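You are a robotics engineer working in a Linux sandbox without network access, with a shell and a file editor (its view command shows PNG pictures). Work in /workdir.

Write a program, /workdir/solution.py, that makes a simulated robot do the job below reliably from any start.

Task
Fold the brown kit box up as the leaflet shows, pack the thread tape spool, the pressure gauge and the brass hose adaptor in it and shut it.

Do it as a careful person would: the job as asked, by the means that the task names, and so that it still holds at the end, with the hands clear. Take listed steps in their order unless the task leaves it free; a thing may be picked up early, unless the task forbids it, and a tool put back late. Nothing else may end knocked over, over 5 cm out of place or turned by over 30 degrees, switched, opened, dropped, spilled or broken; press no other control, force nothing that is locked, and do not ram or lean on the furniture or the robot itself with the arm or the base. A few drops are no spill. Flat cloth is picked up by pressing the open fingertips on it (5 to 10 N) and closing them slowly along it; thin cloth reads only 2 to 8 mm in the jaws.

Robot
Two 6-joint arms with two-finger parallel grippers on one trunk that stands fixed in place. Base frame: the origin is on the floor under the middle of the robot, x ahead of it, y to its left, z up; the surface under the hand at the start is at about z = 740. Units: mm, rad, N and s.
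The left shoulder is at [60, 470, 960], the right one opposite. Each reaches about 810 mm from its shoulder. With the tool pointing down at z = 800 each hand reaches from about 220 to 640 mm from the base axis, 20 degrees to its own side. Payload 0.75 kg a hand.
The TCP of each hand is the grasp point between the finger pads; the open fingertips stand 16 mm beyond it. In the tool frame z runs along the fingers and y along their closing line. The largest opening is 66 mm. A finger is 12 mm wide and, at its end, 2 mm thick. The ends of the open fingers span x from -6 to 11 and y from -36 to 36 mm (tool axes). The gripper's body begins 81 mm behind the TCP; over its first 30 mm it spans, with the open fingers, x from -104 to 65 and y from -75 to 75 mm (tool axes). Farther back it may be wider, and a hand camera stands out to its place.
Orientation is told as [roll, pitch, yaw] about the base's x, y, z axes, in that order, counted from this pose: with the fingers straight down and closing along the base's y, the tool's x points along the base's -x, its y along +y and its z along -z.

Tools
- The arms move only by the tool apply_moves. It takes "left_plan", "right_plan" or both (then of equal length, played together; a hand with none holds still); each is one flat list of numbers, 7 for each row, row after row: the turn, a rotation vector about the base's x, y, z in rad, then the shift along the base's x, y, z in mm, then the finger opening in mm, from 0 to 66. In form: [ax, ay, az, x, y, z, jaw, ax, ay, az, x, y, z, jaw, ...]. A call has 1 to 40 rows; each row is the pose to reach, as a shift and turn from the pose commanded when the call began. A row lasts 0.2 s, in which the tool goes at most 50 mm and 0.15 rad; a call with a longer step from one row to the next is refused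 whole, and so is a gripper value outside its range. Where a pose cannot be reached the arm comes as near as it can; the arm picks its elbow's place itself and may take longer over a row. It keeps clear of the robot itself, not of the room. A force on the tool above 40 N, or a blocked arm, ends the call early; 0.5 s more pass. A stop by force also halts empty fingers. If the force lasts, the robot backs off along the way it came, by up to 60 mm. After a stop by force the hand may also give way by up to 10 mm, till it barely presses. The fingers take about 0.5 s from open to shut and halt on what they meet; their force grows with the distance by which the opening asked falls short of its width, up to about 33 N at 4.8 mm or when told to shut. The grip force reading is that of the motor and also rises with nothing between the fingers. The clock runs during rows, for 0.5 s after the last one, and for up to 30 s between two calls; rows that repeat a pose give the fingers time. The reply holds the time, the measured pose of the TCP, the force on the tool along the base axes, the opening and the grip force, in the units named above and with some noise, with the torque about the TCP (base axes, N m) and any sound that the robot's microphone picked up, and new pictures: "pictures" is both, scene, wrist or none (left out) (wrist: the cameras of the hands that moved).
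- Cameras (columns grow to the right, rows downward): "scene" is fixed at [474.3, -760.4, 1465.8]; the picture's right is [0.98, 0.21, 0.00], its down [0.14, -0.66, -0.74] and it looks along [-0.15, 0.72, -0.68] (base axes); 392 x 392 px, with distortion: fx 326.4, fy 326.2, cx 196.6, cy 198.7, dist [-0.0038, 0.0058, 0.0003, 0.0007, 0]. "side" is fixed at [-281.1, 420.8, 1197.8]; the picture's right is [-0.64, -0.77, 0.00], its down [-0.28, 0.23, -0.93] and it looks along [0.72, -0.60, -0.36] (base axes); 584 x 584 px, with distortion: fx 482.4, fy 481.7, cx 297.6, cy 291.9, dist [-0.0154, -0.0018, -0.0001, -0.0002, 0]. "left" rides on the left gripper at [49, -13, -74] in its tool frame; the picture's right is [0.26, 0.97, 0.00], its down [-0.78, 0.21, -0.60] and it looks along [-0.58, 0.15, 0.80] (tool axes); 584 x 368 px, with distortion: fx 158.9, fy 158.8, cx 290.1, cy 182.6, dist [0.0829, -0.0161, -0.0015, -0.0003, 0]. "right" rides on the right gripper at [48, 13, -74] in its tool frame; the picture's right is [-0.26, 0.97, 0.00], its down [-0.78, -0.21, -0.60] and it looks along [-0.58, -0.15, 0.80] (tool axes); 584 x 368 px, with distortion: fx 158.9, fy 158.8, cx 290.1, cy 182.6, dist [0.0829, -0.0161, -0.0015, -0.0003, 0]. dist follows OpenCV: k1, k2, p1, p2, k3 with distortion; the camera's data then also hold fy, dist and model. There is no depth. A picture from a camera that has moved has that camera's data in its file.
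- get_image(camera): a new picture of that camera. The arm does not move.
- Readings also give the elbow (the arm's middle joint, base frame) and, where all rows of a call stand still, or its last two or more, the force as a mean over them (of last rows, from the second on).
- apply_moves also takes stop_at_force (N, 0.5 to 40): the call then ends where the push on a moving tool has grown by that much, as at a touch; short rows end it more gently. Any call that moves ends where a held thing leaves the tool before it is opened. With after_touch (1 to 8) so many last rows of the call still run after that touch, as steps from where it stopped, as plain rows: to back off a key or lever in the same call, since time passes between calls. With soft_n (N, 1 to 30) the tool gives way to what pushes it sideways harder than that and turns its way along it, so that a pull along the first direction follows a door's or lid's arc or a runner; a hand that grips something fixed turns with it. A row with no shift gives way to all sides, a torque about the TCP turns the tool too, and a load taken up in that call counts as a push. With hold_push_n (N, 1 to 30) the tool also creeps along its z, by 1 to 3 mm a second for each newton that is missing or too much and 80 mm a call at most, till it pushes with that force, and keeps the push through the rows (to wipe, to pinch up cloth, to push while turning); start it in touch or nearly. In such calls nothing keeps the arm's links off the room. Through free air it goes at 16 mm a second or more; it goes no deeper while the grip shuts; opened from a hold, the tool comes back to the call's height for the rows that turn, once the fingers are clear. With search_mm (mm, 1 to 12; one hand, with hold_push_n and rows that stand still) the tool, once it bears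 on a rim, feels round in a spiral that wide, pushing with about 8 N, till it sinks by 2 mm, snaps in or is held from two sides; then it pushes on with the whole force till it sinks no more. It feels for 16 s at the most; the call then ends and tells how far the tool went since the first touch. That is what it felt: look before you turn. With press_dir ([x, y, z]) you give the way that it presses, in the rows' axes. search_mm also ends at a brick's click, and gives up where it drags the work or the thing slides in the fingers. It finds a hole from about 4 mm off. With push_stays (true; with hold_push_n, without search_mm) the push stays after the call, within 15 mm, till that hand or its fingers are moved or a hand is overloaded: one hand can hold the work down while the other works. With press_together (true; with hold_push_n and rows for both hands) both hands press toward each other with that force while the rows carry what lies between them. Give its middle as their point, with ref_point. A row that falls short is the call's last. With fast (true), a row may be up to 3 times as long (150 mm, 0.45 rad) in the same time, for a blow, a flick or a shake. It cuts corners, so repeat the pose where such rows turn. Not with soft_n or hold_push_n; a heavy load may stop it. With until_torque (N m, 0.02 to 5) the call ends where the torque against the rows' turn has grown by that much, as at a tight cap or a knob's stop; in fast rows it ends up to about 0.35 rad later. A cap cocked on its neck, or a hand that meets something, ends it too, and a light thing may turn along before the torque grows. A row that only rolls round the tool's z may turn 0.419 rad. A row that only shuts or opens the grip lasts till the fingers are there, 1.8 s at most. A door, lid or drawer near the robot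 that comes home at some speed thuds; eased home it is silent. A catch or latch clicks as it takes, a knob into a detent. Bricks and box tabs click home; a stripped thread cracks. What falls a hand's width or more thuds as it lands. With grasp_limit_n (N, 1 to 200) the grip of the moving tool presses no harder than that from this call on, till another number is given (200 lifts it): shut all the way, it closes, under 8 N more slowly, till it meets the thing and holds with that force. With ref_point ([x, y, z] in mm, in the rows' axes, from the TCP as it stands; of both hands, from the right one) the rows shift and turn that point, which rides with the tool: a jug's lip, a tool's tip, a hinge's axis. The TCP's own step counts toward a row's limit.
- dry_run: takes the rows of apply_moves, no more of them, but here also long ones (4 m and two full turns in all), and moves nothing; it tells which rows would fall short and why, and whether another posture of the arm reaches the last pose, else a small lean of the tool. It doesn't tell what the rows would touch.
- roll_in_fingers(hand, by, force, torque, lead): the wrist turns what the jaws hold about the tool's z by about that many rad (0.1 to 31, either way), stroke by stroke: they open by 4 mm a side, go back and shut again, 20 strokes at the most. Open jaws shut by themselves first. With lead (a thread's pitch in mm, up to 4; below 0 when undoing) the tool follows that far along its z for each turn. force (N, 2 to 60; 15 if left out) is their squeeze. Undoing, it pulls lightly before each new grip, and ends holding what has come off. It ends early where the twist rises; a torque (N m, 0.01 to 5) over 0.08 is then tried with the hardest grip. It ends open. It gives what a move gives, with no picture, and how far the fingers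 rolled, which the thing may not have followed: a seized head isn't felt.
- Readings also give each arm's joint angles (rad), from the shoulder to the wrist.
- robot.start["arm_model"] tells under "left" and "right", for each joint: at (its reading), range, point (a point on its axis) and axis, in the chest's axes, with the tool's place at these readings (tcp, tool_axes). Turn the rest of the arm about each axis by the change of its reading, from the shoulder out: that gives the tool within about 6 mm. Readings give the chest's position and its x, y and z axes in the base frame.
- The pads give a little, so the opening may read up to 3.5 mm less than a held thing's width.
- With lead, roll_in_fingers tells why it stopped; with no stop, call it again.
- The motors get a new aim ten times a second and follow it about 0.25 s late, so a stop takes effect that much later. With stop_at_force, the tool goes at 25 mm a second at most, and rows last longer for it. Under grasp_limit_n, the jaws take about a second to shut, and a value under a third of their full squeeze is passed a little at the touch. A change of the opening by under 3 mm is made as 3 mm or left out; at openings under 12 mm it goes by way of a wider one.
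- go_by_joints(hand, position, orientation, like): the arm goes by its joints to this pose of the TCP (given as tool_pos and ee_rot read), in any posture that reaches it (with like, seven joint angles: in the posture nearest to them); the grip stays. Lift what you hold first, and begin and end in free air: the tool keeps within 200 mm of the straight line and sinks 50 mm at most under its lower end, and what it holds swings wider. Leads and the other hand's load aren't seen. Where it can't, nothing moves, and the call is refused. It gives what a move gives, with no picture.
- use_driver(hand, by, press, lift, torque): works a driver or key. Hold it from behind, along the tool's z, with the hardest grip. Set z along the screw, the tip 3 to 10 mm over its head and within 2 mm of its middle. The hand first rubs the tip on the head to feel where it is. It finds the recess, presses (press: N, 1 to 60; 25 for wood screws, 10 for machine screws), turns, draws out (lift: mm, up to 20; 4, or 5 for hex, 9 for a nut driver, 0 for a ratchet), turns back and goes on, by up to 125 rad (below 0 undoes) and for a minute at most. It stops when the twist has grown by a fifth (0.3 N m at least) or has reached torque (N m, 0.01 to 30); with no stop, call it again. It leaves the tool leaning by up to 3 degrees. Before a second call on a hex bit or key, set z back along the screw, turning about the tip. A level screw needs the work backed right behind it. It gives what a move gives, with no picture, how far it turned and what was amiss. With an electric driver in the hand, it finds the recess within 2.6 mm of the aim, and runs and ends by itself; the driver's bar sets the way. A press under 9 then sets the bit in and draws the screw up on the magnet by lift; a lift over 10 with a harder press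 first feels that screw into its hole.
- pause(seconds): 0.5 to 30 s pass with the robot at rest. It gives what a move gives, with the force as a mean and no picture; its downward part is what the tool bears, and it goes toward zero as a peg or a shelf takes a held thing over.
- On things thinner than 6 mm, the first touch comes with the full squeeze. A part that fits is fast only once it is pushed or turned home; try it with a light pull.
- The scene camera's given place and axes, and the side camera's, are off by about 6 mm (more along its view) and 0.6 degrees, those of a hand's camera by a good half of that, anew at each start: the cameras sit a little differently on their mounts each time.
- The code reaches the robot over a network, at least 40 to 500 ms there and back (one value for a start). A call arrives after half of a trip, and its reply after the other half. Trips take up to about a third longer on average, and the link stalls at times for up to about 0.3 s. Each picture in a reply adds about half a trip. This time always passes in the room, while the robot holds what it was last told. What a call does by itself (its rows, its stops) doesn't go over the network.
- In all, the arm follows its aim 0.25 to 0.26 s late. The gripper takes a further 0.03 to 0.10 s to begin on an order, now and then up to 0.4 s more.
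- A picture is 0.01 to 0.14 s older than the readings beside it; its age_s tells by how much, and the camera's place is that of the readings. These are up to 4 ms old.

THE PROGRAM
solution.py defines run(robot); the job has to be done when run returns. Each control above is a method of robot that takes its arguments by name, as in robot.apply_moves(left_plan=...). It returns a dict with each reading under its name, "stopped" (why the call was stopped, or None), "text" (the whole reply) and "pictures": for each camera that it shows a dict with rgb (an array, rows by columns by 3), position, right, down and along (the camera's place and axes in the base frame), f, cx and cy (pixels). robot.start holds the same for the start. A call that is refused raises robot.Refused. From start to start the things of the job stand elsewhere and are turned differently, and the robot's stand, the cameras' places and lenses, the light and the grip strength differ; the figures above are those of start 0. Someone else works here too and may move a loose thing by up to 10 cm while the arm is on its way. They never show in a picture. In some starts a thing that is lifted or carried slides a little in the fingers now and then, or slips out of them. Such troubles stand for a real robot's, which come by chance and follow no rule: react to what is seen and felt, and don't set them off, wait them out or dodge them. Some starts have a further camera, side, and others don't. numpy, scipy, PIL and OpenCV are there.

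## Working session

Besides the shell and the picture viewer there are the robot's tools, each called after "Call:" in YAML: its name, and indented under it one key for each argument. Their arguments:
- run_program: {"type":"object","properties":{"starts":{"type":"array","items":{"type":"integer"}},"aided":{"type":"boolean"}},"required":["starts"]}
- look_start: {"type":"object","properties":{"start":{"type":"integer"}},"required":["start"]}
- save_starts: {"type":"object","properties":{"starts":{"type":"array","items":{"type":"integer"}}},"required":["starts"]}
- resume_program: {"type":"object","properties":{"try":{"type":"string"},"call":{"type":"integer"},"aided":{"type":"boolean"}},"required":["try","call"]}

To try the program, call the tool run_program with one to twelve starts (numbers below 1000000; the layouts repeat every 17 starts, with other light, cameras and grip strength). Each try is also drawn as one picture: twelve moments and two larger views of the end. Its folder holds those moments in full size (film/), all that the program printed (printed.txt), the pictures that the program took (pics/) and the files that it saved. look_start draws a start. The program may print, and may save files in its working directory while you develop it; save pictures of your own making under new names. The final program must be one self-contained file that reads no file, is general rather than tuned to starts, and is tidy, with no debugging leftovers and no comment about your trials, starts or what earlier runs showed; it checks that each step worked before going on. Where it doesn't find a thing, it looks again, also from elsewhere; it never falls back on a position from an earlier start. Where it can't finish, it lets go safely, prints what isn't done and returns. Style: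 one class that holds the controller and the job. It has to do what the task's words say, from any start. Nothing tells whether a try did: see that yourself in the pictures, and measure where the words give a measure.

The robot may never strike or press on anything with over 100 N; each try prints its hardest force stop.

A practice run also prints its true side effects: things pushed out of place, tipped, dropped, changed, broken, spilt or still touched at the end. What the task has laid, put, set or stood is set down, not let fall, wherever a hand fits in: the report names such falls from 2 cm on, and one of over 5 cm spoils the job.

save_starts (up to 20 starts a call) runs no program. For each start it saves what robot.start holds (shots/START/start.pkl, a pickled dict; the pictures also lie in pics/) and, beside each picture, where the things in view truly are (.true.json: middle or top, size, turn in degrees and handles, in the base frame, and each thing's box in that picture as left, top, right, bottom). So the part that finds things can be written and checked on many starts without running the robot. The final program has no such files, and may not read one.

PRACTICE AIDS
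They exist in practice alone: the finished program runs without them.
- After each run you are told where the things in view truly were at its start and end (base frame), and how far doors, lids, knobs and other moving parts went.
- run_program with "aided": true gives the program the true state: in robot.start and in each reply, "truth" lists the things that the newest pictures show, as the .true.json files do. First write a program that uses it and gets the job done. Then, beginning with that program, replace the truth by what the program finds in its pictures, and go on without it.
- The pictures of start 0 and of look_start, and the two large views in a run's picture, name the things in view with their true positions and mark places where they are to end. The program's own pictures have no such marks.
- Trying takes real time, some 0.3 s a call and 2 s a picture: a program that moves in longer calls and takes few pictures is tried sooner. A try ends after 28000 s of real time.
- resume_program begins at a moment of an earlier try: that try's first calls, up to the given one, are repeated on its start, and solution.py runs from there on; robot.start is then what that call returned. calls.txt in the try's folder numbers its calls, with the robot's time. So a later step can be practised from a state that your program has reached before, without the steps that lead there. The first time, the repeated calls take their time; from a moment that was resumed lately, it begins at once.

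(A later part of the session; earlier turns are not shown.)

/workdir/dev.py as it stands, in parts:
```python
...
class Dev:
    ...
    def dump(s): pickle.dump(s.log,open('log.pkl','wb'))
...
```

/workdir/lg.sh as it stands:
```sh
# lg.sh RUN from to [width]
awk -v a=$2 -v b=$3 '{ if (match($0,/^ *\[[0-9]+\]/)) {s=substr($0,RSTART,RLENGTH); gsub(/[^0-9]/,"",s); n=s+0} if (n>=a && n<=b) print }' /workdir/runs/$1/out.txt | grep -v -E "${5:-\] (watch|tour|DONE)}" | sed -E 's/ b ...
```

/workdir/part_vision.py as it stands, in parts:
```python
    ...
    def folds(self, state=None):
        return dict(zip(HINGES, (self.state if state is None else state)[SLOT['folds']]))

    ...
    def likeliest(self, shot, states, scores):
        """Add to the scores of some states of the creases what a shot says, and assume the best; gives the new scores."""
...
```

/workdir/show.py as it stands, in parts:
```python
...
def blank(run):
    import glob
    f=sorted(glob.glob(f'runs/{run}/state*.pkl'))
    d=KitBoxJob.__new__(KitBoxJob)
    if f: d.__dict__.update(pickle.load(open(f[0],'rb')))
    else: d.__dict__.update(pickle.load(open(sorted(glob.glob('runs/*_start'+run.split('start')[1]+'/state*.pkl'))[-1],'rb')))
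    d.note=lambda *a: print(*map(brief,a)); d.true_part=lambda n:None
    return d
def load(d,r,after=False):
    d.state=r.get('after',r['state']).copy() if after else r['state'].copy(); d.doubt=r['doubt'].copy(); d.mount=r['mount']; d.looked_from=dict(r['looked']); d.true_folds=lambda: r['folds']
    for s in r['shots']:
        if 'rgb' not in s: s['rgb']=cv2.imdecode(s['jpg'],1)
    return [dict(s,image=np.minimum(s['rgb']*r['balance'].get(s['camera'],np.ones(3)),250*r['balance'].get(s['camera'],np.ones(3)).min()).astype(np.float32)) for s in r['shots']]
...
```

```bash
cd /workdir; sed -n 268,274p runs/067_start38/calls.txt; ls runs/067_start38/pics | awk -F_ '$1>=266 && $1<=274' | head -30; cat show.py | head -40; cat show2.py
```

```text
268 753.6 s apply_moves
269 753.9 s get_image
270 757.0 s apply_moves
271 758.7 s apply_moves
272 761.5 s apply_moves
273 762.7 s apply_moves
274 766.5 s apply_moves
267_left.json
267_left.png
268_left.json
268_left.png
269_right.json
269_right.png
270_right.json
270_right.png
import sys,pickle
from devc import *
import tools
def blank(run):
    import glob
    f=sorted(glob.glob(f'runs/{run}/state*.pkl'))
    d=KitBoxJob.__new__(KitBoxJob)
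    if f: d.__dict__.update(pickle.load(open(f[0],'rb')))
    else: d.__dict__.update(pickle.load(open(sorted(glob.glob('runs/*_start'+run.split('start')[1]+'/state*.pkl'))[-1],'rb')))
    d.note=lambda *a: print(*map(brief,a)); d.true_part=lambda n:None
    return d
def load(d,r,after=False):
    d.state=r.get('after',r['state']).copy() if after else r['state'].copy(); d.doubt=r['doubt'].copy(); d.mount=r['mount']; d.looked_from=dict(r['looked']); d.true_folds=lambda: r['folds']
    for s in r['shots']:
        if 'rgb' not in s: s['rgb']=cv2.imdecode(s['jpg'],1)
    return [dict(s,image=np.minimum(s['rgb']*r['balance'].get(s['camera'],np.ones(3)),250*r['balance'].get(s['camera'],np.ones(3)).min()).astype(np.float32)) for s in r['shots']]
def draw(d,s,scale=1.5,folds=None,text=''):
    v=d.view(s); im=cv2.resize(np.clip(s['image'],0,255).astype(np.uint8),None,fx=scale,fy=scale,interpolation=cv2.INTER_CUBIC)
    _,_,px,_,_,free=d.outline(v,d.frames(folds),6)
    for p,f in zip(px,free): cv2.circle(im,tuple(int(x) for x in (p+.5)*scale),1,(0,255,255) if f else (255,0,255),-1)
    cv2.putText(im,text,(5,18),0,.6,(255,255,0),2)
    return im
if __name__=='__main__':
    run=sys.argv[1]; recs=pickle.load(open(f'runs/{run}/fits.pkl','rb')); d=blank(run); ims=[]
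    for n in eval(sys.argv[2]):
        rs=[r for r in recs if r['n']==n]
        if not rs: print('none',n); continue
        r=rs[-1]; sh=load(d,r,True)
        ims.append(draw(d,sh[0],float(sys.argv[4]) if len(sys.argv)>4 else 1.3,text=f"{n} {r['kind']} {r.get('tag','')}"))
    tools.sheet(ims,int(sys.argv[3]) if len(sys.argv)>3 else 2)
from show import *
run=sys.argv[1]; recs=pickle.load(open(f'runs/{run}/fits.pkl','rb')); d=blank(run); ims=[]
for n in eval(sys.argv[2]):
    r=[r for r in recs if r['n']==n][-1]; im=np.ascontiguousarray(load(d,r)[0]['rgb'])
    if len(sys.argv)>4: x0,y0,x1,y1=eval(sys.argv[4]); im=im[y0:y1,x0:x1]
    im=cv2.resize(im,None,fx=float(sys.argv[3]),fy=float(sys.argv[3]),interpolation=cv2.INTER_CUBIC); cv2.putText(im,str(n),(5,18),0,.6,(255,255,0),2); ims.append(im)
tools.sheet(ims,len(ims))
```

```bash
cd /workdir; python3 show.py 067_start38 "[267,269,270,301,347,359]" 2 1.2
```

```text
(no output)
```

View /workdir/v/a.png

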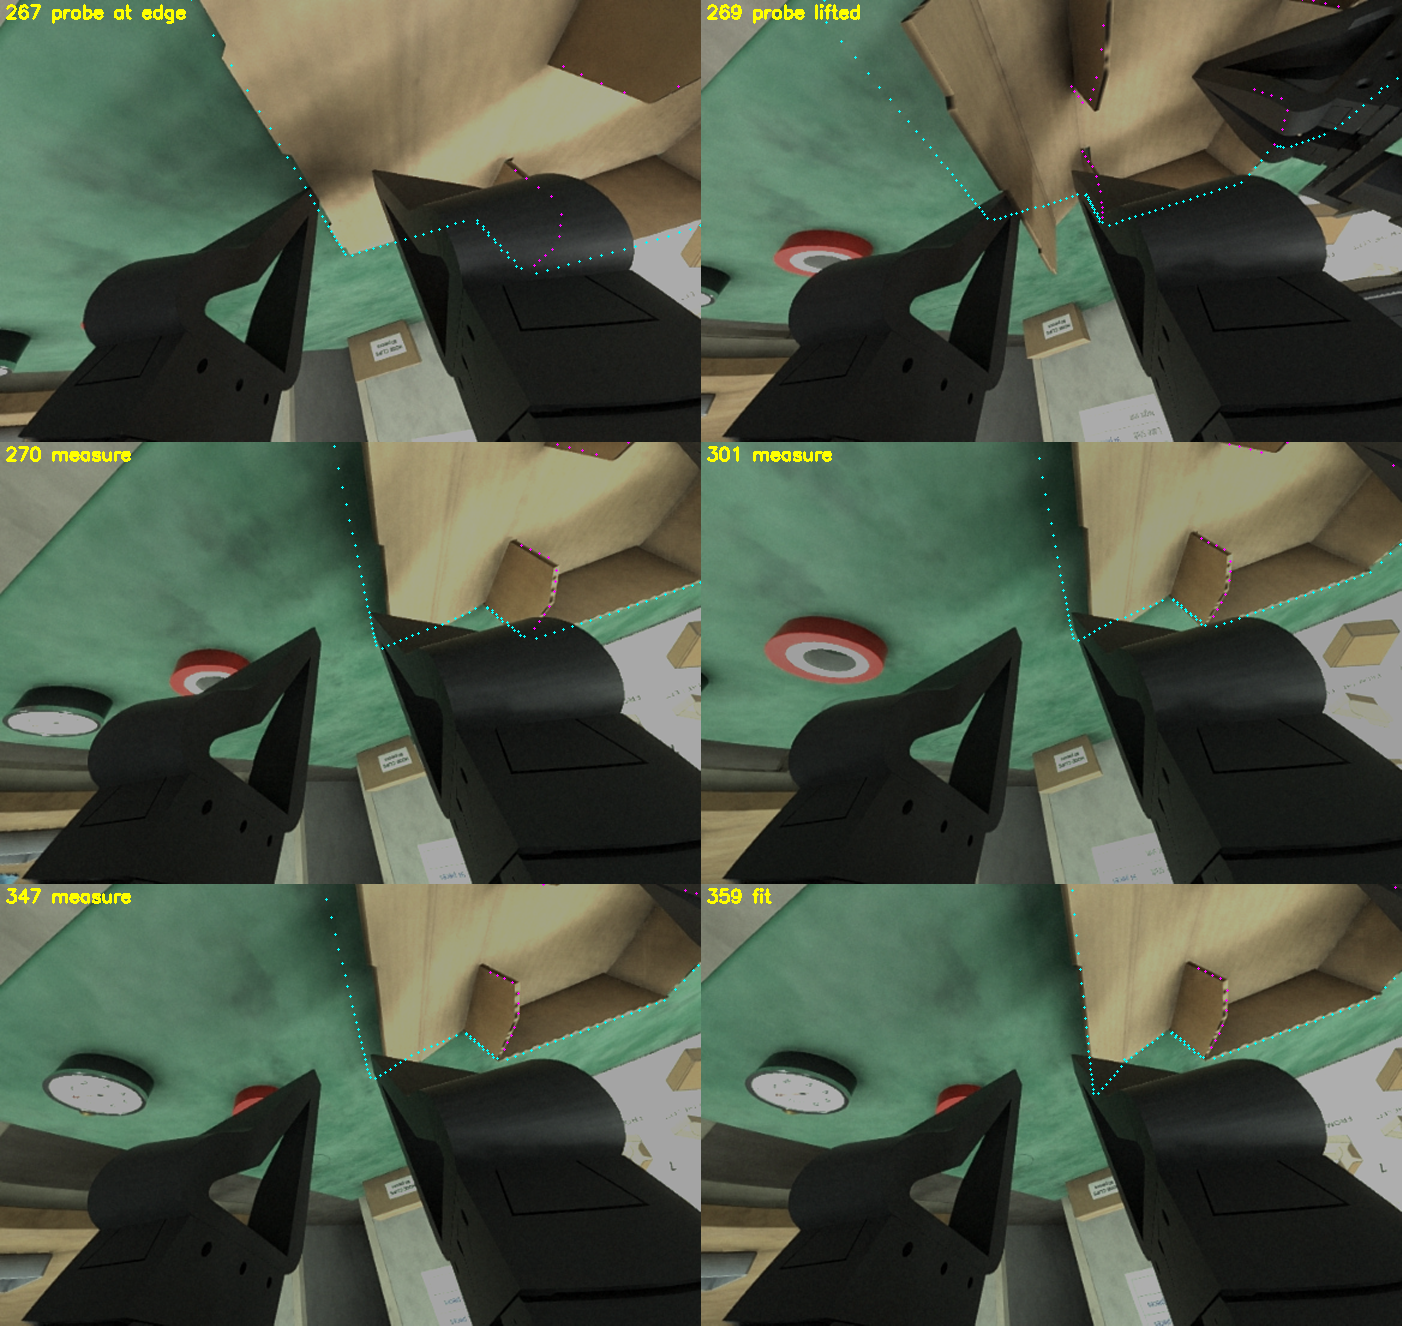

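```bash
cd /workdir; cat > t34.py <<'EOF'
from show import *
import glob
S=[dict(front=f,top=t,inner=0) for f,t in ((0,0),(0,6),(0,14),(4,4),(9,2),(9,9),(6,18),(12,16),(18,17),(14,8))]
def h(f,t): return 51*np.sin(np.radians(f))+54*np.sin(np.radians(f+t))
for run in sorted(glob.glob('runs/06[2-7]*')):
    run=run[5:]
    try: recs=pickle.load(open(f'runs/{run}/fits.pkl','rb'))
    except Exception: continue
    for i,r in enumerate(recs):
        if r['kind']=='measure' and r['args'][0]=='front' and len(r['args'][1])==11:
            d=blank(run); d.note=lambda *a:None
            sh=load(d,recs[i-1]); f0=d.folds()['front']
            t=time.time(); sc=d.likeliest(sh[0],S,np.zeros(len(S)))
            f=r['folds']; b=S[sc.argmax()]
            print(run,r['n'],f"prior {f0:.0f} true {f['front']:.0f}/{f['top']:.0f} h {h(f['front'],f['top']):.0f} est {b['front']}/{b['top']} h {h(b['front'],b['top']):.0f}",sc.astype(int))
EOF
python3 t34.py
```

```text
062_start20 191 prior 13 true 6/21 h 30 est 14/8 h 33 [   0  291  977  710 1448 2371 3023 2416 -501 3098]
062_start21 267 prior 3 true 9/16 h 31 est 6/18 h 27 [    0   274   900   635  1227  1902  2060  1068 -1665  1874]
062_start22 170 prior 3 true 7/19 h 30 est 9/9 h 25 [    0   239   900   658  1415  1950  1577   343 -2381  1305]
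062_start22 176 prior 3 true 15/20 h 44 est 12/16 h 36 [   0  226  893  614 1382 2216 2890 4504 3116 3628]
062_start27 200 prior 13 true 8/17 h 31 est 6/18 h 27 [    0   333  1015   739  1497  2372  2815  1720 -1319  2562]
062_start28 219 prior 13 true 9/16 h 31 est 6/18 h 27 [   0  306  979  698 1386 2312 2896 1921 -997 2715]
062_start29 201 prior 3 true 0/1 h 2 est 0/0 h 0 [    0  -233  -895  -577 -1229 -2078 -2621 -3762 -5921 -3062]
062_start29 207 prior 13 true 9/4 h 21 est 4/4 h 11 [    0   402   775   777   741    28  -641 -2094 -4621 -1257]
062_start32 154 prior 13 true 6/13 h 23 est 9/2 h 18 [    0   338  1018   834  1606  1357   810  -409 -2174   183]
064_start18 145 prior 3 true 0/3 h 3 est 0/0 h 0 [    0  -322 -1012  -725 -1548 -2215 -2439 -3418 -5008 -3117]
064_start18 151 prior 3 true 9/8 h 23 est 9/2 h 18 [    0   260   855   781  1392  1120   582  -438 -2309   128]
064_start19 141 prior 13 true 10/3 h 20 est 9/2 h 18 [    0   367  1100   837  1693  1564   992  -495 -2070   236]
064_start23 196 prior 13 true 6/17 h 26 est 9/9 h 25 [    0   317   991   630  1224  1318   831  -684 -3418   193]
064_start25 155 prior 13 true 10/-0 h 18 est 4/4 h 11 [    0   247   409   578   528  -242  -707 -1854 -3173 -1378]
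064_start26 153 prior 13 true 8/6 h 21 est 0/14 h 13 [    0   413  1081   960   951   352  -148 -1202 -2538  -680]
064_start30 224 prior 3 true 8/10 h 23 est 9/2 h 18 [    0   372  1108   783  1283   881   199 -1225 -4003  -308]
064_start30 230 prior 3 true 13/11 h 33 est 6/18 h 27 [    0   315   980   652  1334  2233  2480  1447 -1187  2274]
064_start31 167 prior 3 true 8/10 h 25 est 0/14 h 13 [    0   305   682   612   550  -122  -718 -2126 -4922 -1299]
064_start31 173 prior 3 true 14/11 h 36 est 6/18 h 27 [    0   264   906   557  1118  2015  2244  1283 -1205  2030]
064_start33 185 prior 13 true 8/7 h 22 est 9/2 h 18 [    0   329   655   695  1089   398  -191 -1391 -2815  -777]
067_start34 161 prior 13 true 10/7 h 25 est 9/2 h 18 [    0   286   899   747  1420  1177   690  -353 -2420   230]
067_start36 153 prior 13 true 10/2 h 19 est 0/14 h 13 [    0   130   327   257   130  -271  -470 -1123 -1910  -938]
067_start37 223 prior 3 true 5/21 h 29 est 6/18 h 27 [    0   319   962   716  1409  2273  2289   930 -2034  1798]
067_start38 264 prior 3 true 1/-0 h 1 est 0/0 h 0 [    0  -233  -758  -482  -963 -1571 -2052 -3101 -5039 -2461]
067_start38 270 prior 3 true 12/16 h 36 est 14/8 h 33 [   0  254  915  585 1178 2018 2678 2801  512 2976]
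067_start38 301 prior 3 true 18/17 h 46 est 18/17 h 47 [   0  235  761  469  953 1639 2230 3422 4044 2642]
067_start38 347 prior 3 true 19/17 h 48 est 18/17 h 47 [   0  153  553  331  732 1307 1803 2826 4124 2158]
067_start38 353 prior 3 true 20/17 h 49 est 18/17 h 47 [   0  156  597  357  720 1301 1834 2888 4441 2168]
067_start38 359 prior 3 true 19/17 h 48 est 18/17 h 47 [   0  189  647  452  928 1539 2029 3166 4245 2458]
067_start40 208 prior 3 true 5/20 h 28 est 9/9 h 25 [    0   291   950   658  1350  1815  1488   131 -2606  1011]
067_start41 151 prior 3 true 7/11 h 22 est 9/2 h 18 [    0   325   853   757  1149   713   240  -786 -2558  -333]
067_start41 157 prior 3 true 14/12 h 36 est 14/8 h 33 [   0  238  762  593 1307 2042 2497 2611  721 3006]
067_start43 280 prior 3 true 1/-1 h 1 est 0/0 h 0 [    0  -419 -1297  -890 -1772 -2822 -3438 -4774 -7275 -4095]
067_start43 286 prior 3 true 0/0 h 1 est 0/0 h 0 [    0  -401 -1271  -872 -1773 -2791 -3385 -4674 -7232 -3996]
067_start43 292 prior 3 true 0/6 h 6 est 0/0 h 0 [    0  -182  -943  -552 -1453 -2512 -3151 -4519 -7127 -3779]
067_start43 308 prior 3 true 9/7 h 24 est 9/9 h 25 [    0   365  1147   718  1410  1625  1138  -290 -2874   494]
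067_start43 314 prior 3 true 11/8 h 28 est 6/18 h 27 [    0   312  1073   674  1332  2256  2340  1039 -1565  1840]
067_start43 320 prior 3 true 12/8 h 28 est 6/18 h 27 [    0   324  1146   701  1435  2324  2333  1026 -1590  1832]
067_start44 204 prior 3 true 5/21 h 28 est 6/18 h 27 [    0   249   837   502  1057  1856  2190  1172 -1463  1873]
```

```bash
cd /workdir; sh lg.sh 067_start38 14 116 200 '\] (watch|tour|DONE|carry|search|state|part|gripped|put)' | cut -c1-200; echo; sh lg.sh 067_start38 425 525 200 '\] (watch|tour|DONE|carry|search|state|part|gripped|put)'
```

```text
== state 14 find the things t 47.4 cpu 10
== state 14 get at the adaptor t 47.4 cpu 10
[21] aside spool right 5.8 (515.3 -106.9 0) (560.9 -199.7 744.5)
== state 27 get at the spool t 83.3 cpu 11
[31] aside gauge right 9.6 (596.9 -106.7 -0.2) (502.2 -119.8 748.5)
== state 37 get at the gauge t 111.8 cpu 11
[37] team inf None [None None]
[37] place (446 196.2 0.4) [7.1 [(446 134.2 0.4)]] 16
[42] aside adaptor left 2.8 (408.7 -0.4 0) (319.6 641.9 745.6)
[48] shift left (446 196.2 0.4) (446 134.2 0.4)
[54] dragged l tip (-5.2 16.1 1.2) miss (3.8 4.5 -0.6) F (-2.4 9.4 12) jaw 0 (0.4 1.3 0.7) {}
[57] dragged l tip (-5.5 16.5 1.2) miss (3.5 4 -0.4) F (-2.7 9.3 10.7) jaw 0 (0.7 1.8 0.7) {}
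[59] team 2.9 right [0 3353]
[68] at edge r tip (-116.8 25.6 1.2) miss (1.6 -3.1 -2.4) F (-17 -3.5 5.7) jaw 32.2 (0.2 1 0.5) {}
[70] lifted r tip (-111.9 27.3 22.8) miss (-9.6 -1.5 -13.8) F (-23.9 -9.9 3.7) jaw 32 (-0.8 1 0.5) {side-:[25.6 -0]}
[71] measure side- 12 3.4 3.4 7.2
[71] rest r tip (-150.2 23.8 46.4) miss (1.6 -3 -1.9) F (10 6.6 -3.7) jaw 30 (-2.6 0 -0.3) {side-:[7.2 12.4]}
[74] pressed r tip (-33.2 -37.1 9.7) miss (3 -21.1 -18.2) F (0.2 -1 6) jaw 29.8 (-1.6 0 -0.3) {}
While trying to fold the side-: the side- was not under the finger.
[93] measure side- 5 7.6 7.6 7.2
[93] inspected side- l tip (1.4 18.6 125.5) miss (2.4 1.7 1.3) F (-1.4 2.2 0.9) jaw 0 (-0.8 2.4 0.2) {}
[93] team 3.2 right [5 3294]
[93] place (439.2 134.4 0.4) [2.9 []] 7
[99] measure side- 4 26 26 7.2
[102] at edge r tip (-117.3 27.1 -0.8) miss (0.9 -2.7 -2.3) F (-23 -7.9 2.9) jaw 31.8 (0.3 2.3 0.2) {side-:[2.6 3.9]}
[104] lifted r tip (-100.5 30.4 35.4) miss (1.7 0.6 0.8) F (-18.6 -7.7 4.2) jaw 31.2 (0.3 0.3 1.2) {side-:[49.1 3.9]}
[105] measure side- 20 3.4 3.4 21.4
[105] rest r tip (-150.9 27.3 47.2) miss (2.4 -2.4 0.5) F (10.4 9.8 -3.9) jaw 30 (0.3 1.3 1.2) {side-:[21.4 18.9]}
[108] pressed r tip (-32.3 -20.7 24.9) miss (1.9 -5.5 0.5) F (-4.7 -1.4 18.3) jaw 29.6 (0.3 1.3 1.2) {side-:[158 93] front ear-:[-65.8 0.7] back ear-:[-65.8 1.4]}
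[109] angle 160.6
[111] dwelt r tip (-31.1 -21 21.6) miss (3 -5.8 -2.8) F (-2.4 1.5 13.3) jaw 29.2 (0.3 1.3 0.2) {front ear-:[-75.5 0.7] back ear-:[-75.5 1.4]}
[116] measure side- 95 34.4 34.4 95.2
[116] inspected side- l tip (2.5 -6.9 203.6) miss (-0.3 0.7 -0) F (-0.5 1.3 -4.7) jaw 0 (-0.3 1.2 -0.5) {side-:[95.2 94.2] front ear-:[-42.7 -42] back ear-:[-42.7 -30]}
== state 116 fold the side- t 291.9 cpu 21
[116] team inf None [None None]
[116] place (437.7 135.2 0.4) [3.6 [(437.7 104.2 1.4)]] 10
[116] shift left (437.7 135.2 0.4) (437.7 104.2 1.4)

[425] measure flap 55 39 37.5 57.4
[425] inspected flap l tip (10.6 185.2 204.5) miss (2.7 0.4 4.1) F (0.4 1.3 -4.4) jaw 0 (2.1 2 0.3) {flap:[57.4 55.2]}
== state 425 fold the flap t 1136.7 cpu 83
[425] team 2.9 left [25 2351]
[433] at edge l tip (103.7 187 1.4) miss (-1.9 2 -0.9) F (13.5 4 0.7) jaw 31.6 (-1.4 0.8 -0.1) {}
[435] lifted l tip (66.9 181.6 24.9) miss (-25.8 -3.4 -3.6) F (2.1 -6.9 -3.5) jaw 30 (-1.4 -0.2 -0.1) {}
[436] measure wing+ 0 23.5 23.5 0.1
[436] rest l tip (138.9 185.5 46.4) miss (-1 0.2 -1) F (-3.8 6.9 1.7) jaw 30 (-0.4 0 -0) {}
[439] at edge l tip (103.1 185.6 1.7) miss (-2.5 0.6 -0.6) F (16.8 5.4 -1.1) jaw 32.2 (-0.4 0 -0) {}
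[441] lifted l tip (66.7 182.8 25) miss (-25.9 -2.2 -3.5) F (2.2 -7.4 -4.1) jaw 30 (-0.4 1 -0) {}
[442] measure wing+ 0 23.9 23.9 0.1
[442] rest l tip (140.4 184.8 47.4) miss (0.2 -0 -0.3) F (-2.5 4.6 1.3) jaw 30 (-0.5 1.4 -0.1) {}
[445] at edge l tip (102.7 187 2.1) miss (-2.9 2 -0.2) F (17.3 9 0.3) jaw 32.4 (-0.5 1.4 -0.1) {}
[447] lifted l tip (65.5 182.3 26.8) miss (-27.1 -2.7 -1.7) F (2 -5 -4.7) jaw 30 (-1.5 0.4 0.9) {}
[448] measure wing+ 0 23.5 23.5 0.1
[448] rest l tip (140.4 186.3 48.2) miss (0.3 1.1 0.9) F (-4.2 6 1.7) jaw 30 (-1.2 0.6 0.8) {}
[450] AGAIN fold the wing+
[450] team 2.6 left [25 2351]
[457] at edge l tip (103.5 186.6 2) miss (-2.1 1.6 -0.4) F (14.6 1.9 -2.3) jaw 31.8 (-2.2 1.1 0.6) {}
[459] lifted l tip (65.8 181.6 25.6) miss (-26.9 -3.4 -2.9) F (1.9 -6.2 -4.5) jaw 30 (-2.2 0.1 0.6) {}
[460] measure wing+ 0 24 24 0.1
[460] rest l tip (139.3 184.6 47.7) miss (0.1 -0.4 0.5) F (-4.2 5.4 1) jaw 30 (-1 1 0.6) {}
[463] at edge l tip (102.9 185.9 2) miss (-2.7 0.9 -0.3) F (15.7 4.2 0.9) jaw 32.2 (-1 1 0.6) {}
[465] lifted l tip (66.5 181.4 25.8) miss (-26.1 -3.6 -2.7) F (2.2 -6.5 -4.8) jaw 30 (-1 1 0.6) {}
[466] measure wing+ 0 23.5 23.5 0
[466] rest l tip (141 186.8 47.7) miss (0.5 1.6 0.3) F (-4.8 6.9 1.1) jaw 30 (-0.9 0.9 0.6) {}
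[469] at edge l tip (102.9 186.3 2.5) miss (-2.7 1.3 0.2) F (18.1 5.9 2.8) jaw 32.2 (-0.9 0.9 0.6) {}
[471] lifted l tip (65.9 180.9 25.8) miss (-26.8 -4.2 -2.7) F (1.5 -5.2 -4) jaw 30 (-1.9 0.9 0.6) {}
[472] measure wing+ 0 23.9 23.9 0
[472] rest l tip (140.5 185.2 47.1) miss (0.5 -0.1 -0.3) F (-4.6 5.7 2.1) jaw 30 (-1.6 1 0.5) {}
[474] AGAIN fold the wing+
[474] team 2.5 left [25 2351]
[481] at edge l tip (103.7 186.5 2.1) miss (-1.9 1.5 -0.2) F (13.7 3.4 2.2) jaw 31.6 (-2.6 1.4 0.4) {}
[483] lifted l tip (65.5 181.8 26.3) miss (-27.1 -3.2 -2.2) F (3.1 -6.3 -4.3) jaw 30 (-3.6 -0.6 0.4) {}
[484] measure wing+ 0 24.4 24.4 0.5
[484] rest l tip (138.1 184.2 48.2) miss (-0.1 -0.9 0.9) F (-4 5.8 0.7) jaw 30 (-1.2 0.7 0.5) {}
[487] at edge l tip (102.6 186.8 2.4) miss (-2.9 1.7 0.1) F (14.2 6.9 -1) jaw 32.2 (-1.2 0.7 0.5) {}
[489] lifted l tip (66.3 182.4 24.9) miss (-26.3 -2.7 -3.7) F (2.2 -6.8 -4.3) jaw 30 (-1.2 0.7 0.5) {}
[490] measure wing+ 0 23.9 23.9 0
[490] rest l tip (141 185.7 47.7) miss (0.4 0.5 0.3) F (-4.3 6.6 1.4) jaw 30 (-1.4 0.7 0.5) {}
[493] at edge l tip (102.6 186.7 2.4) miss (-3 1.6 0) F (16.1 9.8 0.9) jaw 32.2 (-1.4 1.7 0.5) {}
[495] lifted l tip (65 183 25.2) miss (-27.7 -2.1 -3.4) F (2.9 -6.5 -3.2) jaw 30 (-1.4 0.7 0.5) {}
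[496] measure wing+ 0 23.5 23.5 0.5
[496] rest l tip (139.6 185.5 46.8) miss (0.1 -0.1 -0.5) F (-4.4 5.6 1.3) jaw 30 (-1.2 0.9 0.2) {}
[498] AGAIN fold the wing+
[498] team 2.4 left [25 2351]
[505] at edge l tip (103.5 185.7 2.4) miss (-2 0.7 0.1) F (14.2 3 0.5) jaw 31.6 (-1.8 0.9 0.1) {}
[507] lifted l tip (65.2 180.1 25.7) miss (-27.4 -5 -2.8) F (1.7 -6.3 -4.4) jaw 30 (-2.8 -0.1 0.1) {}
[508] measure wing+ 0 23.4 23.4 1.3
[508] rest l tip (137.8 184.3 46.5) miss (-1.7 -0.5 -0.8) F (-4.7 5.3 1) jaw 30 (-2.1 0.8 0.1) {}
[511] at edge l tip (102.8 185.9 2.3) miss (-2.8 0.8 -0) F (16.2 5.4 -1.4) jaw 32.2 (-2.1 0.8 0.1) {}
[513] lifted l tip (87.5 182.4 29.1) miss (-5.1 -2.7 0.5) F (9.5 -4.2 -2.1) jaw 30.8 (-1.1 1.8 0.1) {back ear+:[84.3 86.5] wing+:[57.3 1]}
[514] measure wing+ 20 17.9 17.9 27.1
[514] rest l tip (139.2 184.8 49.1) miss (-0.6 -0.4 1.5) F (-4.6 6.7 2.2) jaw 30 (-1.3 2.1 0.1) {wing+:[27.1 23.9]}
[517] pressed l tip (36.6 193.3 21.2) miss (0.3 -1.8 -1.4) F (-0.8 3.6 4.4) jaw 30 (-1.3 1.1 0.1) {wing+:[159.7 96]}
[518] angle 157.6
[520] dwelt l tip (36.7 193.3 21.1) miss (0.3 -1.8 -1.6) F (-0.7 2.8 4.4) jaw 29.8 (-1.3 1.1 0.1) {}
[525] measure wing+ 95 24 24 95.8
[525] inspected wing+ l tip (-64.9 177.5 180) miss (0.5 -0.3 0.6) F (0.2 0.3 -4.3) jaw 0 (-1.8 1.2 -0.2) {wing+:[95.8 94.8]}
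== state 525 fold the wing+ t 1369.9 cpu 92
[525] team inf None [None None]
[525] place (434.2 22.2 0.6) [6.8 [(496.2 22.2 0.9)]] 26
[525] shift left (434.2 22.2 0.6) (496.2 22.2 0.9)
```

```bash
cd /workdir; sh lg.sh 067_start43 14 197 200 '\] (watch|tour|DONE|carry|search|state|part|gripped|put)' | cut -c1-200
```

```text
== state 14 find the things t 42.6 cpu 10
== state 14 get at the adaptor t 42.6 cpu 10
== state 14 get at the spool t 42.6 cpu 10
== state 14 get at the gauge t 42.6 cpu 10
[14] team inf None [None None]
[14] place (433.4 16.3 -0.1) [2.6 [(464.4 16.3 -0.1)]] 7
[14] shift left (433.4 16.3 -0.1) (464.4 16.3 -0.1)
[20] dragged l tip (0.1 16 1.2) miss (-4.2 -2.3 -1) F (-10.9 8 11.7) jaw 0 (1 1.2 0.3) {}
[22] team 1.3 right [6 3575]
[29] at edge r tip (-115.6 27.9 -1.6) miss (2.6 -1.9 -3.2) F (-20 -16.2 7.1) jaw 33 (-1.3 3.5 0.5) {}
[31] lifted r tip (-59.4 9.3 29.7) miss (42.7 -20.4 -4.9) F (0.5 1.6 -4.5) jaw 30 (-2.3 2.5 1.5) {side-:[6.8 -0]}
[32] measure side- 4 28 28 6.8
[32] rest r tip (-154 23.7 43.7) miss (1.3 -0.8 -3) F (4.3 11.3 -3.8) jaw 30 (-0.2 4.9 0.6) {}
[35] at edge r tip (-116.6 28.5 -1.5) miss (1.6 -1.4 -3) F (-21.1 -17.6 7.9) jaw 33 (-0.2 4.9 0.6) {side-:[2.4 4.8]}
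[37] lifted r tip (-79.2 22.8 36.4) miss (22.9 -7.2 1.8) F (-3.8 0.9 -2) jaw 30.6 (-0.2 2.9 1.6) {side-:[76.7 4.8]}
[38] measure side- 32 10.5 10.5 36.4
[38] rest r tip (-152.9 25.8 45.8) miss (0.8 -0.2 -1.1) F (4.8 13.3 -3.8) jaw 30.4 (-0.2 3.9 0.6) {side-:[36.4 32.8]}
[41] pressed r tip (-19.6 -36.3 9.3) miss (15.5 -21.5 -16.9) F (-0.9 -0.2 5.8) jaw 30.3 (-1.2 3.9 0.6) {side-:[38.5 93]}
While trying to fold the side-: the side- was not under the finger.
[60] measure side- 40 12.3 12.3 38.1
[60] inspected side- l tip (-23.4 37.8 127.6) miss (0.6 0.2 -0) F (1.3 -1.5 2.3) jaw 0 (0.4 1.7 0.1) {}
[60] team 1.3 right [6 3865]
[64] measure side- 40 28.4 28.4 38.1
[67] pressed r tip (-31.5 -18.3 26.9) miss (2.7 -3.2 2.5) F (-6.5 -3.3 21.8) jaw 28.7 (-4.7 4.9 -1.3) {side-:[151.3 93] front ear-:[-41.9 0] back ear-:[-41.9 1.5]}
[68] angle 162
[70] dwelt r tip (-28.9 -18.3 21.4) miss (5.3 -3.2 -3) F (-3.9 0.9 16.2) jaw 28.6 (-4.7 4.9 -1.3) {side-:[160.4 93] front ear-:[-76.8 0] back ear-:[-76.8 1.5]}
[75] measure side- 95 21 16.4 94.5
[75] inspected side- l tip (-40.5 55.4 205.4) miss (-0.2 1.6 0.3) F (9.4 -7.5 -0.3) jaw 0 (-1.5 1.9 0.4) {side-:[94.5 93.8] front ear-:[-43.4 -36.2] back ear-:[-43.4 -36.9]}
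== state 75 fold the side- t 170.5 cpu 16
[75] team inf None [None None]
[75] place (454.5 15.9 -0.1) [2.7 [(423.5 15.9 -0.9)]] 16
[75] shift left (454.5 15.9 -0.1) (423.5 15.9 -0.9)
[79] team 1.2 right [31 2330]
[86] at edge r tip (116.2 27.9 2) miss (-2.6 -1.8 -1.9) F (12.1 -15.5 9.7) jaw 31.6 (-2 1.4 0.3) {}
[88] lifted r tip (53.5 23.5 31.9) miss (-49.2 -6.1 -4.9) F (-0.3 6.1 -5) jaw 29.6 (-2 1.4 -0.7) {}
[89] measure side+ 0 22.5 22.5 -0
[89] rest r tip (153.6 27.8 47.7) miss (-0.2 -0.5 -1) F (-0.7 -0.5 -2.8) jaw 29.6 (-1.7 1.5 -0.3) {}
[92] at edge r tip (116.2 27.8 2) miss (-2.6 -1.9 -1.8) F (13.1 -16.3 8.6) jaw 31.6 (-1.7 1.5 -0.3) {}
[94] lifted r tip (53.1 25.2 33.4) miss (-49.6 -4.5 -3.4) F (-1.2 11.7 -4.7) jaw 29.6 (-2.7 1.5 -0.3) {}
[95] measure side+ 0 21.5 21.5 -0
[95] rest r tip (153.4 28.1 47.2) miss (-0.4 -0.7 -1.6) F (-0 -0.2 -3.8) jaw 29.6 (-2.5 1.5 -0) {}
[98] at edge r tip (116.4 27.8 2) miss (-2.4 -2 -1.8) F (12.5 -13.3 7.9) jaw 31.6 (-2.5 1.5 -0) {}
[100] lifted r tip (52.6 24.4 32.3) miss (-50.1 -5.4 -4.5) F (-0.6 7.9 -3.6) jaw 29.6 (-2.5 1.5 -0) {}
[101] measure side+ 0 22.5 22.5 -0
[101] rest r tip (154.8 28 48) miss (1.6 0.4 -0.8) F (-1.1 -1.3 -2.4) jaw 29.6 (-1.3 1.3 0.5) {}
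[103] AGAIN fold the side+
[103] team 1 right [31 2330]
[110] at edge r tip (116 27.2 2) miss (-2.7 -2.3 -1.8) F (11.9 -17.5 7.2) jaw 31.6 (-2.2 1.5 -0.6) {}
[112] lifted r tip (52.5 25.4 32.1) miss (-50.2 -4.1 -4.7) F (-1.4 11.1 -4.5) jaw 29.6 (-3.2 0.5 -0.6) {}
[113] measure side+ 0 23 23 -0
[113] rest r tip (154.2 27.6 49.2) miss (0.5 1.5 0.2) F (-1.9 -6.4 -0.8) jaw 29.6 (-1.8 2.1 0.1) {}
[116] at edge r tip (115.7 29.1 2.2) miss (-3.1 -0.6 -1.7) F (12.1 -14.1 3.5) jaw 31.9 (-1.8 1.1 0.1) {}
[118] lifted r tip (52.1 24.4 31.4) miss (-50.6 -5.3 -5.4) F (-1 12.2 -4.3) jaw 29.6 (-1.8 1.1 0.1) {}
[119] measure side+ 0 21.5 21.5 -0
[119] rest r tip (154.7 28.1 47.7) miss (1.1 -1.3 -1.1) F (-1.4 -10.1 0.4) jaw 29.6 (-1.7 1.9 0.2) {}
[122] at edge r tip (116.2 28.2 2) miss (-2.6 -1.5 -1.8) F (11.1 -16.7 6.5) jaw 31.7 (-1.7 1.9 -0.8) {}
[124] lifted r tip (53.5 25.9 31.7) miss (-49.3 -3.8 -5.1) F (-1.5 13.2 -3.9) jaw 29.6 (-2.7 0.9 -0.8) {}
[125] measure side+ 0 23.5 23.5 -0
[125] rest r tip (155.5 28.6 49.4) miss (1.9 0.6 0.5) F (-1.8 -12 0.3) jaw 29.6 (-2 1 -0.3) {}
[127] AGAIN fold the side+
[127] team 1 right [31 2330]
[134] at edge r tip (116 27.8 2.2) miss (-2.7 -1.7 -1.6) F (11.8 -15.2 4.2) jaw 31.7 (-1.7 1.9 -0.3) {}
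[136] lifted r tip (54.2 24.2 30.1) miss (-48.5 -5.3 -6.8) F (0.2 10.4 -4.4) jaw 29.6 (-1.7 1.9 -0.3) {}
[137] measure side+ 0 24.5 24.5 -0
[137] rest r tip (154.1 28.2 49) miss (0.5 -0.4 0.2) F (-1.7 -12 0.1) jaw 29.6 (-1.2 2.1 -0.1) {}
[140] at edge r tip (116 27.5 2.1) miss (-2.7 -2.1 -1.7) F (10.1 -15.9 4.1) jaw 31.9 (-1.2 2.1 -0.1) {}
[142] lifted r tip (51.5 23.2 29.2) miss (-51.2 -6.4 -7.6) F (-1 6.6 -2.8) jaw 29.6 (-2.2 1.1 -1.1) {}
[143] measure side+ 0 24 24 -0
[143] rest r tip (155.1 26.3 49.4) miss (1.5 -0.9 0.6) F (-2.1 -12 1.4) jaw 29.6 (-1.4 2.1 -0.4) {}
[146] at edge r tip (116.4 28.5 2.2) miss (-2.4 -1.3 -1.6) F (10.4 -15.6 2.5) jaw 31.7 (-1.4 2.1 -0.4) {}
[148] lifted r tip (51.7 25.6 30.2) miss (-51 -4.2 -6.7) F (0 13.6 -4.5) jaw 29.6 (-2.4 1.1 -0.4) {}
[149] measure side+ 0 23.5 23.5 -0
[149] rest r tip (154.2 28.5 48.7) miss (0.9 0.4 -0.2) F (-2.3 -12.7 1.2) jaw 29.6 (-1.5 2.1 -0.1) {}
[151] AGAIN fold the side+
[151] team 1.1 right [31 2330]
[160] at edge r tip (115.9 28.1 2.5) miss (-2.8 -1.4 -1.3) F (11.1 -14.9 3.8) jaw 31.9 (-0.6 1.1 -0.2) {}
[162] lifted r tip (50.9 24.9 30.6) miss (-51.7 -4.6 -6.2) F (-0.2 14.2 -4.6) jaw 29.6 (-0.6 1.1 -1.2) {}
[163] measure side+ 0 24.5 24.5 -0
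[163] rest r tip (153.3 26.5 48.9) miss (-0.2 -0.3 0) F (-1.8 -12.3 1.9) jaw 29.6 (-0.4 1.6 -0.7) {}
[166] at edge r tip (116 28.3 3.1) miss (-2.8 -1.3 -0.7) F (11.5 -9.4 1.5) jaw 31.7 (-0.4 1.6 -0.7) {}
[168] lifted r tip (51.3 25.9 29.8) miss (-51.4 -3.7 -7.1) F (-0.2 14 -4.3) jaw 29.6 (-0.4 1.6 -0.7) {}
[169] measure side+ 0 26 26 0.1
[169] rest r tip (153.9 27.8 49.6) miss (0.5 0 0.9) F (-1.7 -12.7 1.6) jaw 29.6 (-0 1.1 -0) {}
[172] at edge r tip (116.1 29.2 4.5) miss (-2.7 -0.6 0.6) F (9.8 -10.8 1.7) jaw 31.7 (-1 1.1 -0) {side+:[2.5 -0.5]}
[174] lifted r tip (52.2 27.3 29.8) miss (-50.6 -2.5 -7) F (0.9 13.7 -3.2) jaw 29.6 (-2 0.1 -1) {}
[175] measure side+ 0 23.4 23.4 1.9
[175] rest r tip (154.3 27.1 48.6) miss (0.6 -0.1 -0.2) F (-3.1 -13.4 1.6) jaw 29.6 (-1.1 0.4 -0.4) {}
[177] AGAIN fold the side+
[177] team 1.5 right [31 2402]
[184] at edge r tip (115.8 30.7 7.8) miss (-2.9 1.1 4) F (9.9 -15.6 2) jaw 31.6 (-0.9 0.8 -1.2) {side+:[8.1 1]}
[186] lifted r tip (76.4 29.4 35.7) miss (-26.3 -0.2 -1.1) F (4.7 5.3 -2.1) jaw 30.3 (-0.9 0.8 -1.2) {side+:[80 1]}
[187] measure side+ 36 9 9 38.2
[187] rest r tip (154.4 26.9 48.5) miss (0.1 -1 -0.2) F (-3.2 -13 2) jaw 29.6 (-1 1.1 -0.6) {side+:[38.2 35]}
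[190] pressed r tip (33.1 -16.2 30.3) miss (-3.4 -0.9 2.2) F (4.4 -7.1 18.4) jaw 28.2 (-0 1.1 0.4) {side+:[149.7 93] front ear+:[-36.6 0] back ear+:[-36.5 0]}
[191] angle 161.6
[193] dwelt r tip (29.2 -16.4 23.7) miss (-7.3 -1.1 -4.3) F (3.8 -2.2 11.8) jaw 28.9 (-0 1.1 0.4) {side+:[159.8 93] front ear+:[-74.9 0] back ear+:[-74.9 0]}
[197] measure side+ 95 29.4 29.4 94.9
[197] inspected side+ r tip (5.1 -37.5 207.5) miss (-0.7 0.6 2) F (-0.1 -0.6 -2.8) jaw 0 (-1.2 3 -0.4) {side+:[94.9 93.2] front ear+:[-42.1 -39.4] back ear+:[-42.1 -41.3]}
== state 197 fold the side+ t 410.4 cpu 29
```

```bash
cd /workdir; cat > t35.py <<'EOF'
import re,glob,sys
import numpy as np
rows=[]
for f in sorted(glob.glob('runs/06[2-9]*/out.txt')+glob.glob('runs/07*/out.txt')):
    L=[l for l in open(f) if re.search(r'\] (at edge|lifted|measure|rest|team)',l)]
    for i,l in enumerate(L):
        if 'team' in l: team=l.split()[3:]
        if 'at edge' in l and i+2<len(L) and 'lifted' in L[i+1] and 'measure' in L[i+2]:
            num=lambda s:[float(x) for x in re.findall(r'-?\d+\.\d+',s)]
            a=num(l); b=num(L[i+1]); name=L[i+2].split()[2]; true=float(L[i+2].split()[-1]); idle=num(L[i+3])[9]
            way={'side+':(1,0),'side-':(-1,0),'wing+':(1,0),'wing-':(-1,0),'flap':(0,1),'front':(0,-1)}[name]
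            m=re.search(re.escape(name)+r':\[(-?[\d.]+)',l)
            rows.append((name,f[5:16],l.split()[0],l.split()[3],' '.join(team),a[2],a[5],np.dot(a[6:8],way),a[8],a[9]-idle,true,m and m[1]))
for name in ('side','wing','flap','front'):
    R=[r for r in rows if r[0].startswith(name)]
    ok=np.array([r[10]>(9 if name!='front' else 4) for r in R]); print(name,len(R),ok.mean().round(2))
    for lo,hi in ((0,1.5),(1.5,1.9),(1.9,2.2),(2.2,2.5),(2.5,2.9),(2.9,9)):
        s=np.array([lo<=r[9]<hi for r in R]); print('   jaw',lo,hi,s.sum(),ok[s].mean().round(2) if s.any() else '')
    for lo,hi in ((-9,-1),(-1,0),(0,1),(1,2),(2,3),(3,19)):
        s=np.array([lo<=r[5]<hi for r in R]); print('   z',lo,hi,s.sum(),ok[s].mean().round(2) if s.any() else '')
    if name!='front':
      idx=np.array([int(r[4].split('[')[1].split()[0]) for r in R])
      for k,v in (('lean',idx//18),('aside',idx%18//2),('roll',idx%2)):
        print('   ',k,[(int(u),int((v==u).sum()),float(ok[v==u].mean().round(2))) for u in np.unique(v)])
import pickle; pickle.dump(rows,open('lifts.pkl','wb'))
EOF
python3 t35.py
```

```text
side 79 0.63
   jaw 0 1.5 6 0.5
   jaw 1.5 1.9 35 0.77
   jaw 1.9 2.2 21 0.48
   jaw 2.2 2.5 14 0.57
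   jaw 2.5 2.9 2 1.0
   jaw 2.9 9 1 0.0
   z -9 -1 13 0.62
   z -1 0 11 0.91
   z 0 1 12 0.92
   z 1 2 7 0.71
   z 2 3 23 0.35
   z 3 19 13 0.62
    lean [(0, 48, 0.71), (1, 31, 0.52)]
    aside [(0, 3, 0.67), (1, 4, 0.75), (2, 6, 1.0), (3, 13, 0.85), (4, 20, 0.85), (5, 9, 0.67), (6, 17, 0.24), (7, 6, 0.0), (8, 1, 1.0)]
    roll [(0, 29, 0.93), (1, 50, 0.46)]
wing 89 0.55
   jaw 0 1.5 14 0.64
   jaw 1.5 1.9 38 0.61
   jaw 1.9 2.2 12 0.33
   jaw 2.2 2.5 17 0.41
   jaw 2.5 2.9 7 0.71
   jaw 2.9 9 1 1.0
   z -9 -1 0 
   z -1 0 11 0.64
   z 0 1 12 0.75
   z 1 2 16 0.38
   z 2 3 33 0.39
   z 3 19 17 0.82
    lean [(0, 51, 0.65), (1, 38, 0.42)]
    aside [(0, 12, 0.75), (1, 7, 0.43), (2, 8, 0.75), (3, 22, 0.36), (4, 12, 0.67), (5, 9, 0.33), (6, 6, 0.83), (7, 2, 0.5), (8, 11, 0.55)]
    roll [(0, 37, 0.54), (1, 52, 0.56)]
flap 27 0.85
   jaw 0 1.5 0 
   jaw 1.5 1.9 7 0.86
   jaw 1.9 2.2 9 0.89
   jaw 2.2 2.5 6 1.0
   jaw 2.5 2.9 5 0.6
   jaw 2.9 9 0 
   z -9 -1 0 
   z -1 0 0 
   z 0 1 0 
   z 1 2 3 1.0
   z 2 3 7 0.71
   z 3 19 17 0.88
    lean [(0, 3, 1.0), (1, 24, 0.83)]
    aside [(0, 1, 1.0), (1, 1, 1.0), (2, 1, 1.0), (3, 3, 0.67), (5, 5, 0.8), (6, 12, 0.83), (7, 1, 1.0), (8, 3, 1.0)]
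    roll [(0, 21, 0.86), (1, 6, 0.83)]
front 39 0.85
   jaw 0 1.5 7 0.71
   jaw 1.5 1.9 23 0.91
   jaw 1.9 2.2 4 1.0
   jaw 2.2 2.5 3 0.67
   jaw 2.5 2.9 1 0.0
   jaw 2.9 9 1 1.0
   z -9 -1 5 0.2
   z -1 0 11 0.91
   z 0 1 13 0.92
   z 1 2 5 1.0
   z 2 3 4 1.0
   z 3 19 1 1.0
```

```bash
cd /workdir; cat ed.py; python3 - <<'EOF'
import pickle
rows=pickle.load(open('lifts.pkl','rb'))
from collections import Counter
n=Counter(); ok=Counter(); prev=None; k=0
for r in rows:
    key=(r[0],r[1],r[4]); good=r[10]>(9 if r[0]!='front' else 4)
    k=k+1 if prev==key else 1; prev=key if not good else None
    n[k]+=1; ok[k]+=good
print([(k,n[k],ok[k]) for k in sorted(n)])
EOF
```

```text
def sub(f,*pairs):
    p=f'/workdir/part_{f}.py'; s=open(p).read()
    for a,b in zip(pairs[::2],pairs[1::2]):
        assert s.count(a)==1,(s.count(a),a)
        s=s.replace(a,b)
    open(p,'w').write(s)
def between(f,a,b,new):
    p=f'/workdir/part_{f}.py'; s=open(p).read(); assert s.count(a)==1,(s.count(a),a); i=s.index(a); j=s.index(b,i) if b else len(s)
    open(p,'w').write(s[:i]+new+s[j:])
[(1, 165, 120), (2, 38, 28), (3, 10, 5), (4, 4, 1), (5, 3, 0), (6, 3, 0), (7, 2, 0), (8, 2, 0), (9, 2, 0), (10, 2, 0), (11, 2, 1), (12, 1, 0)]
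```

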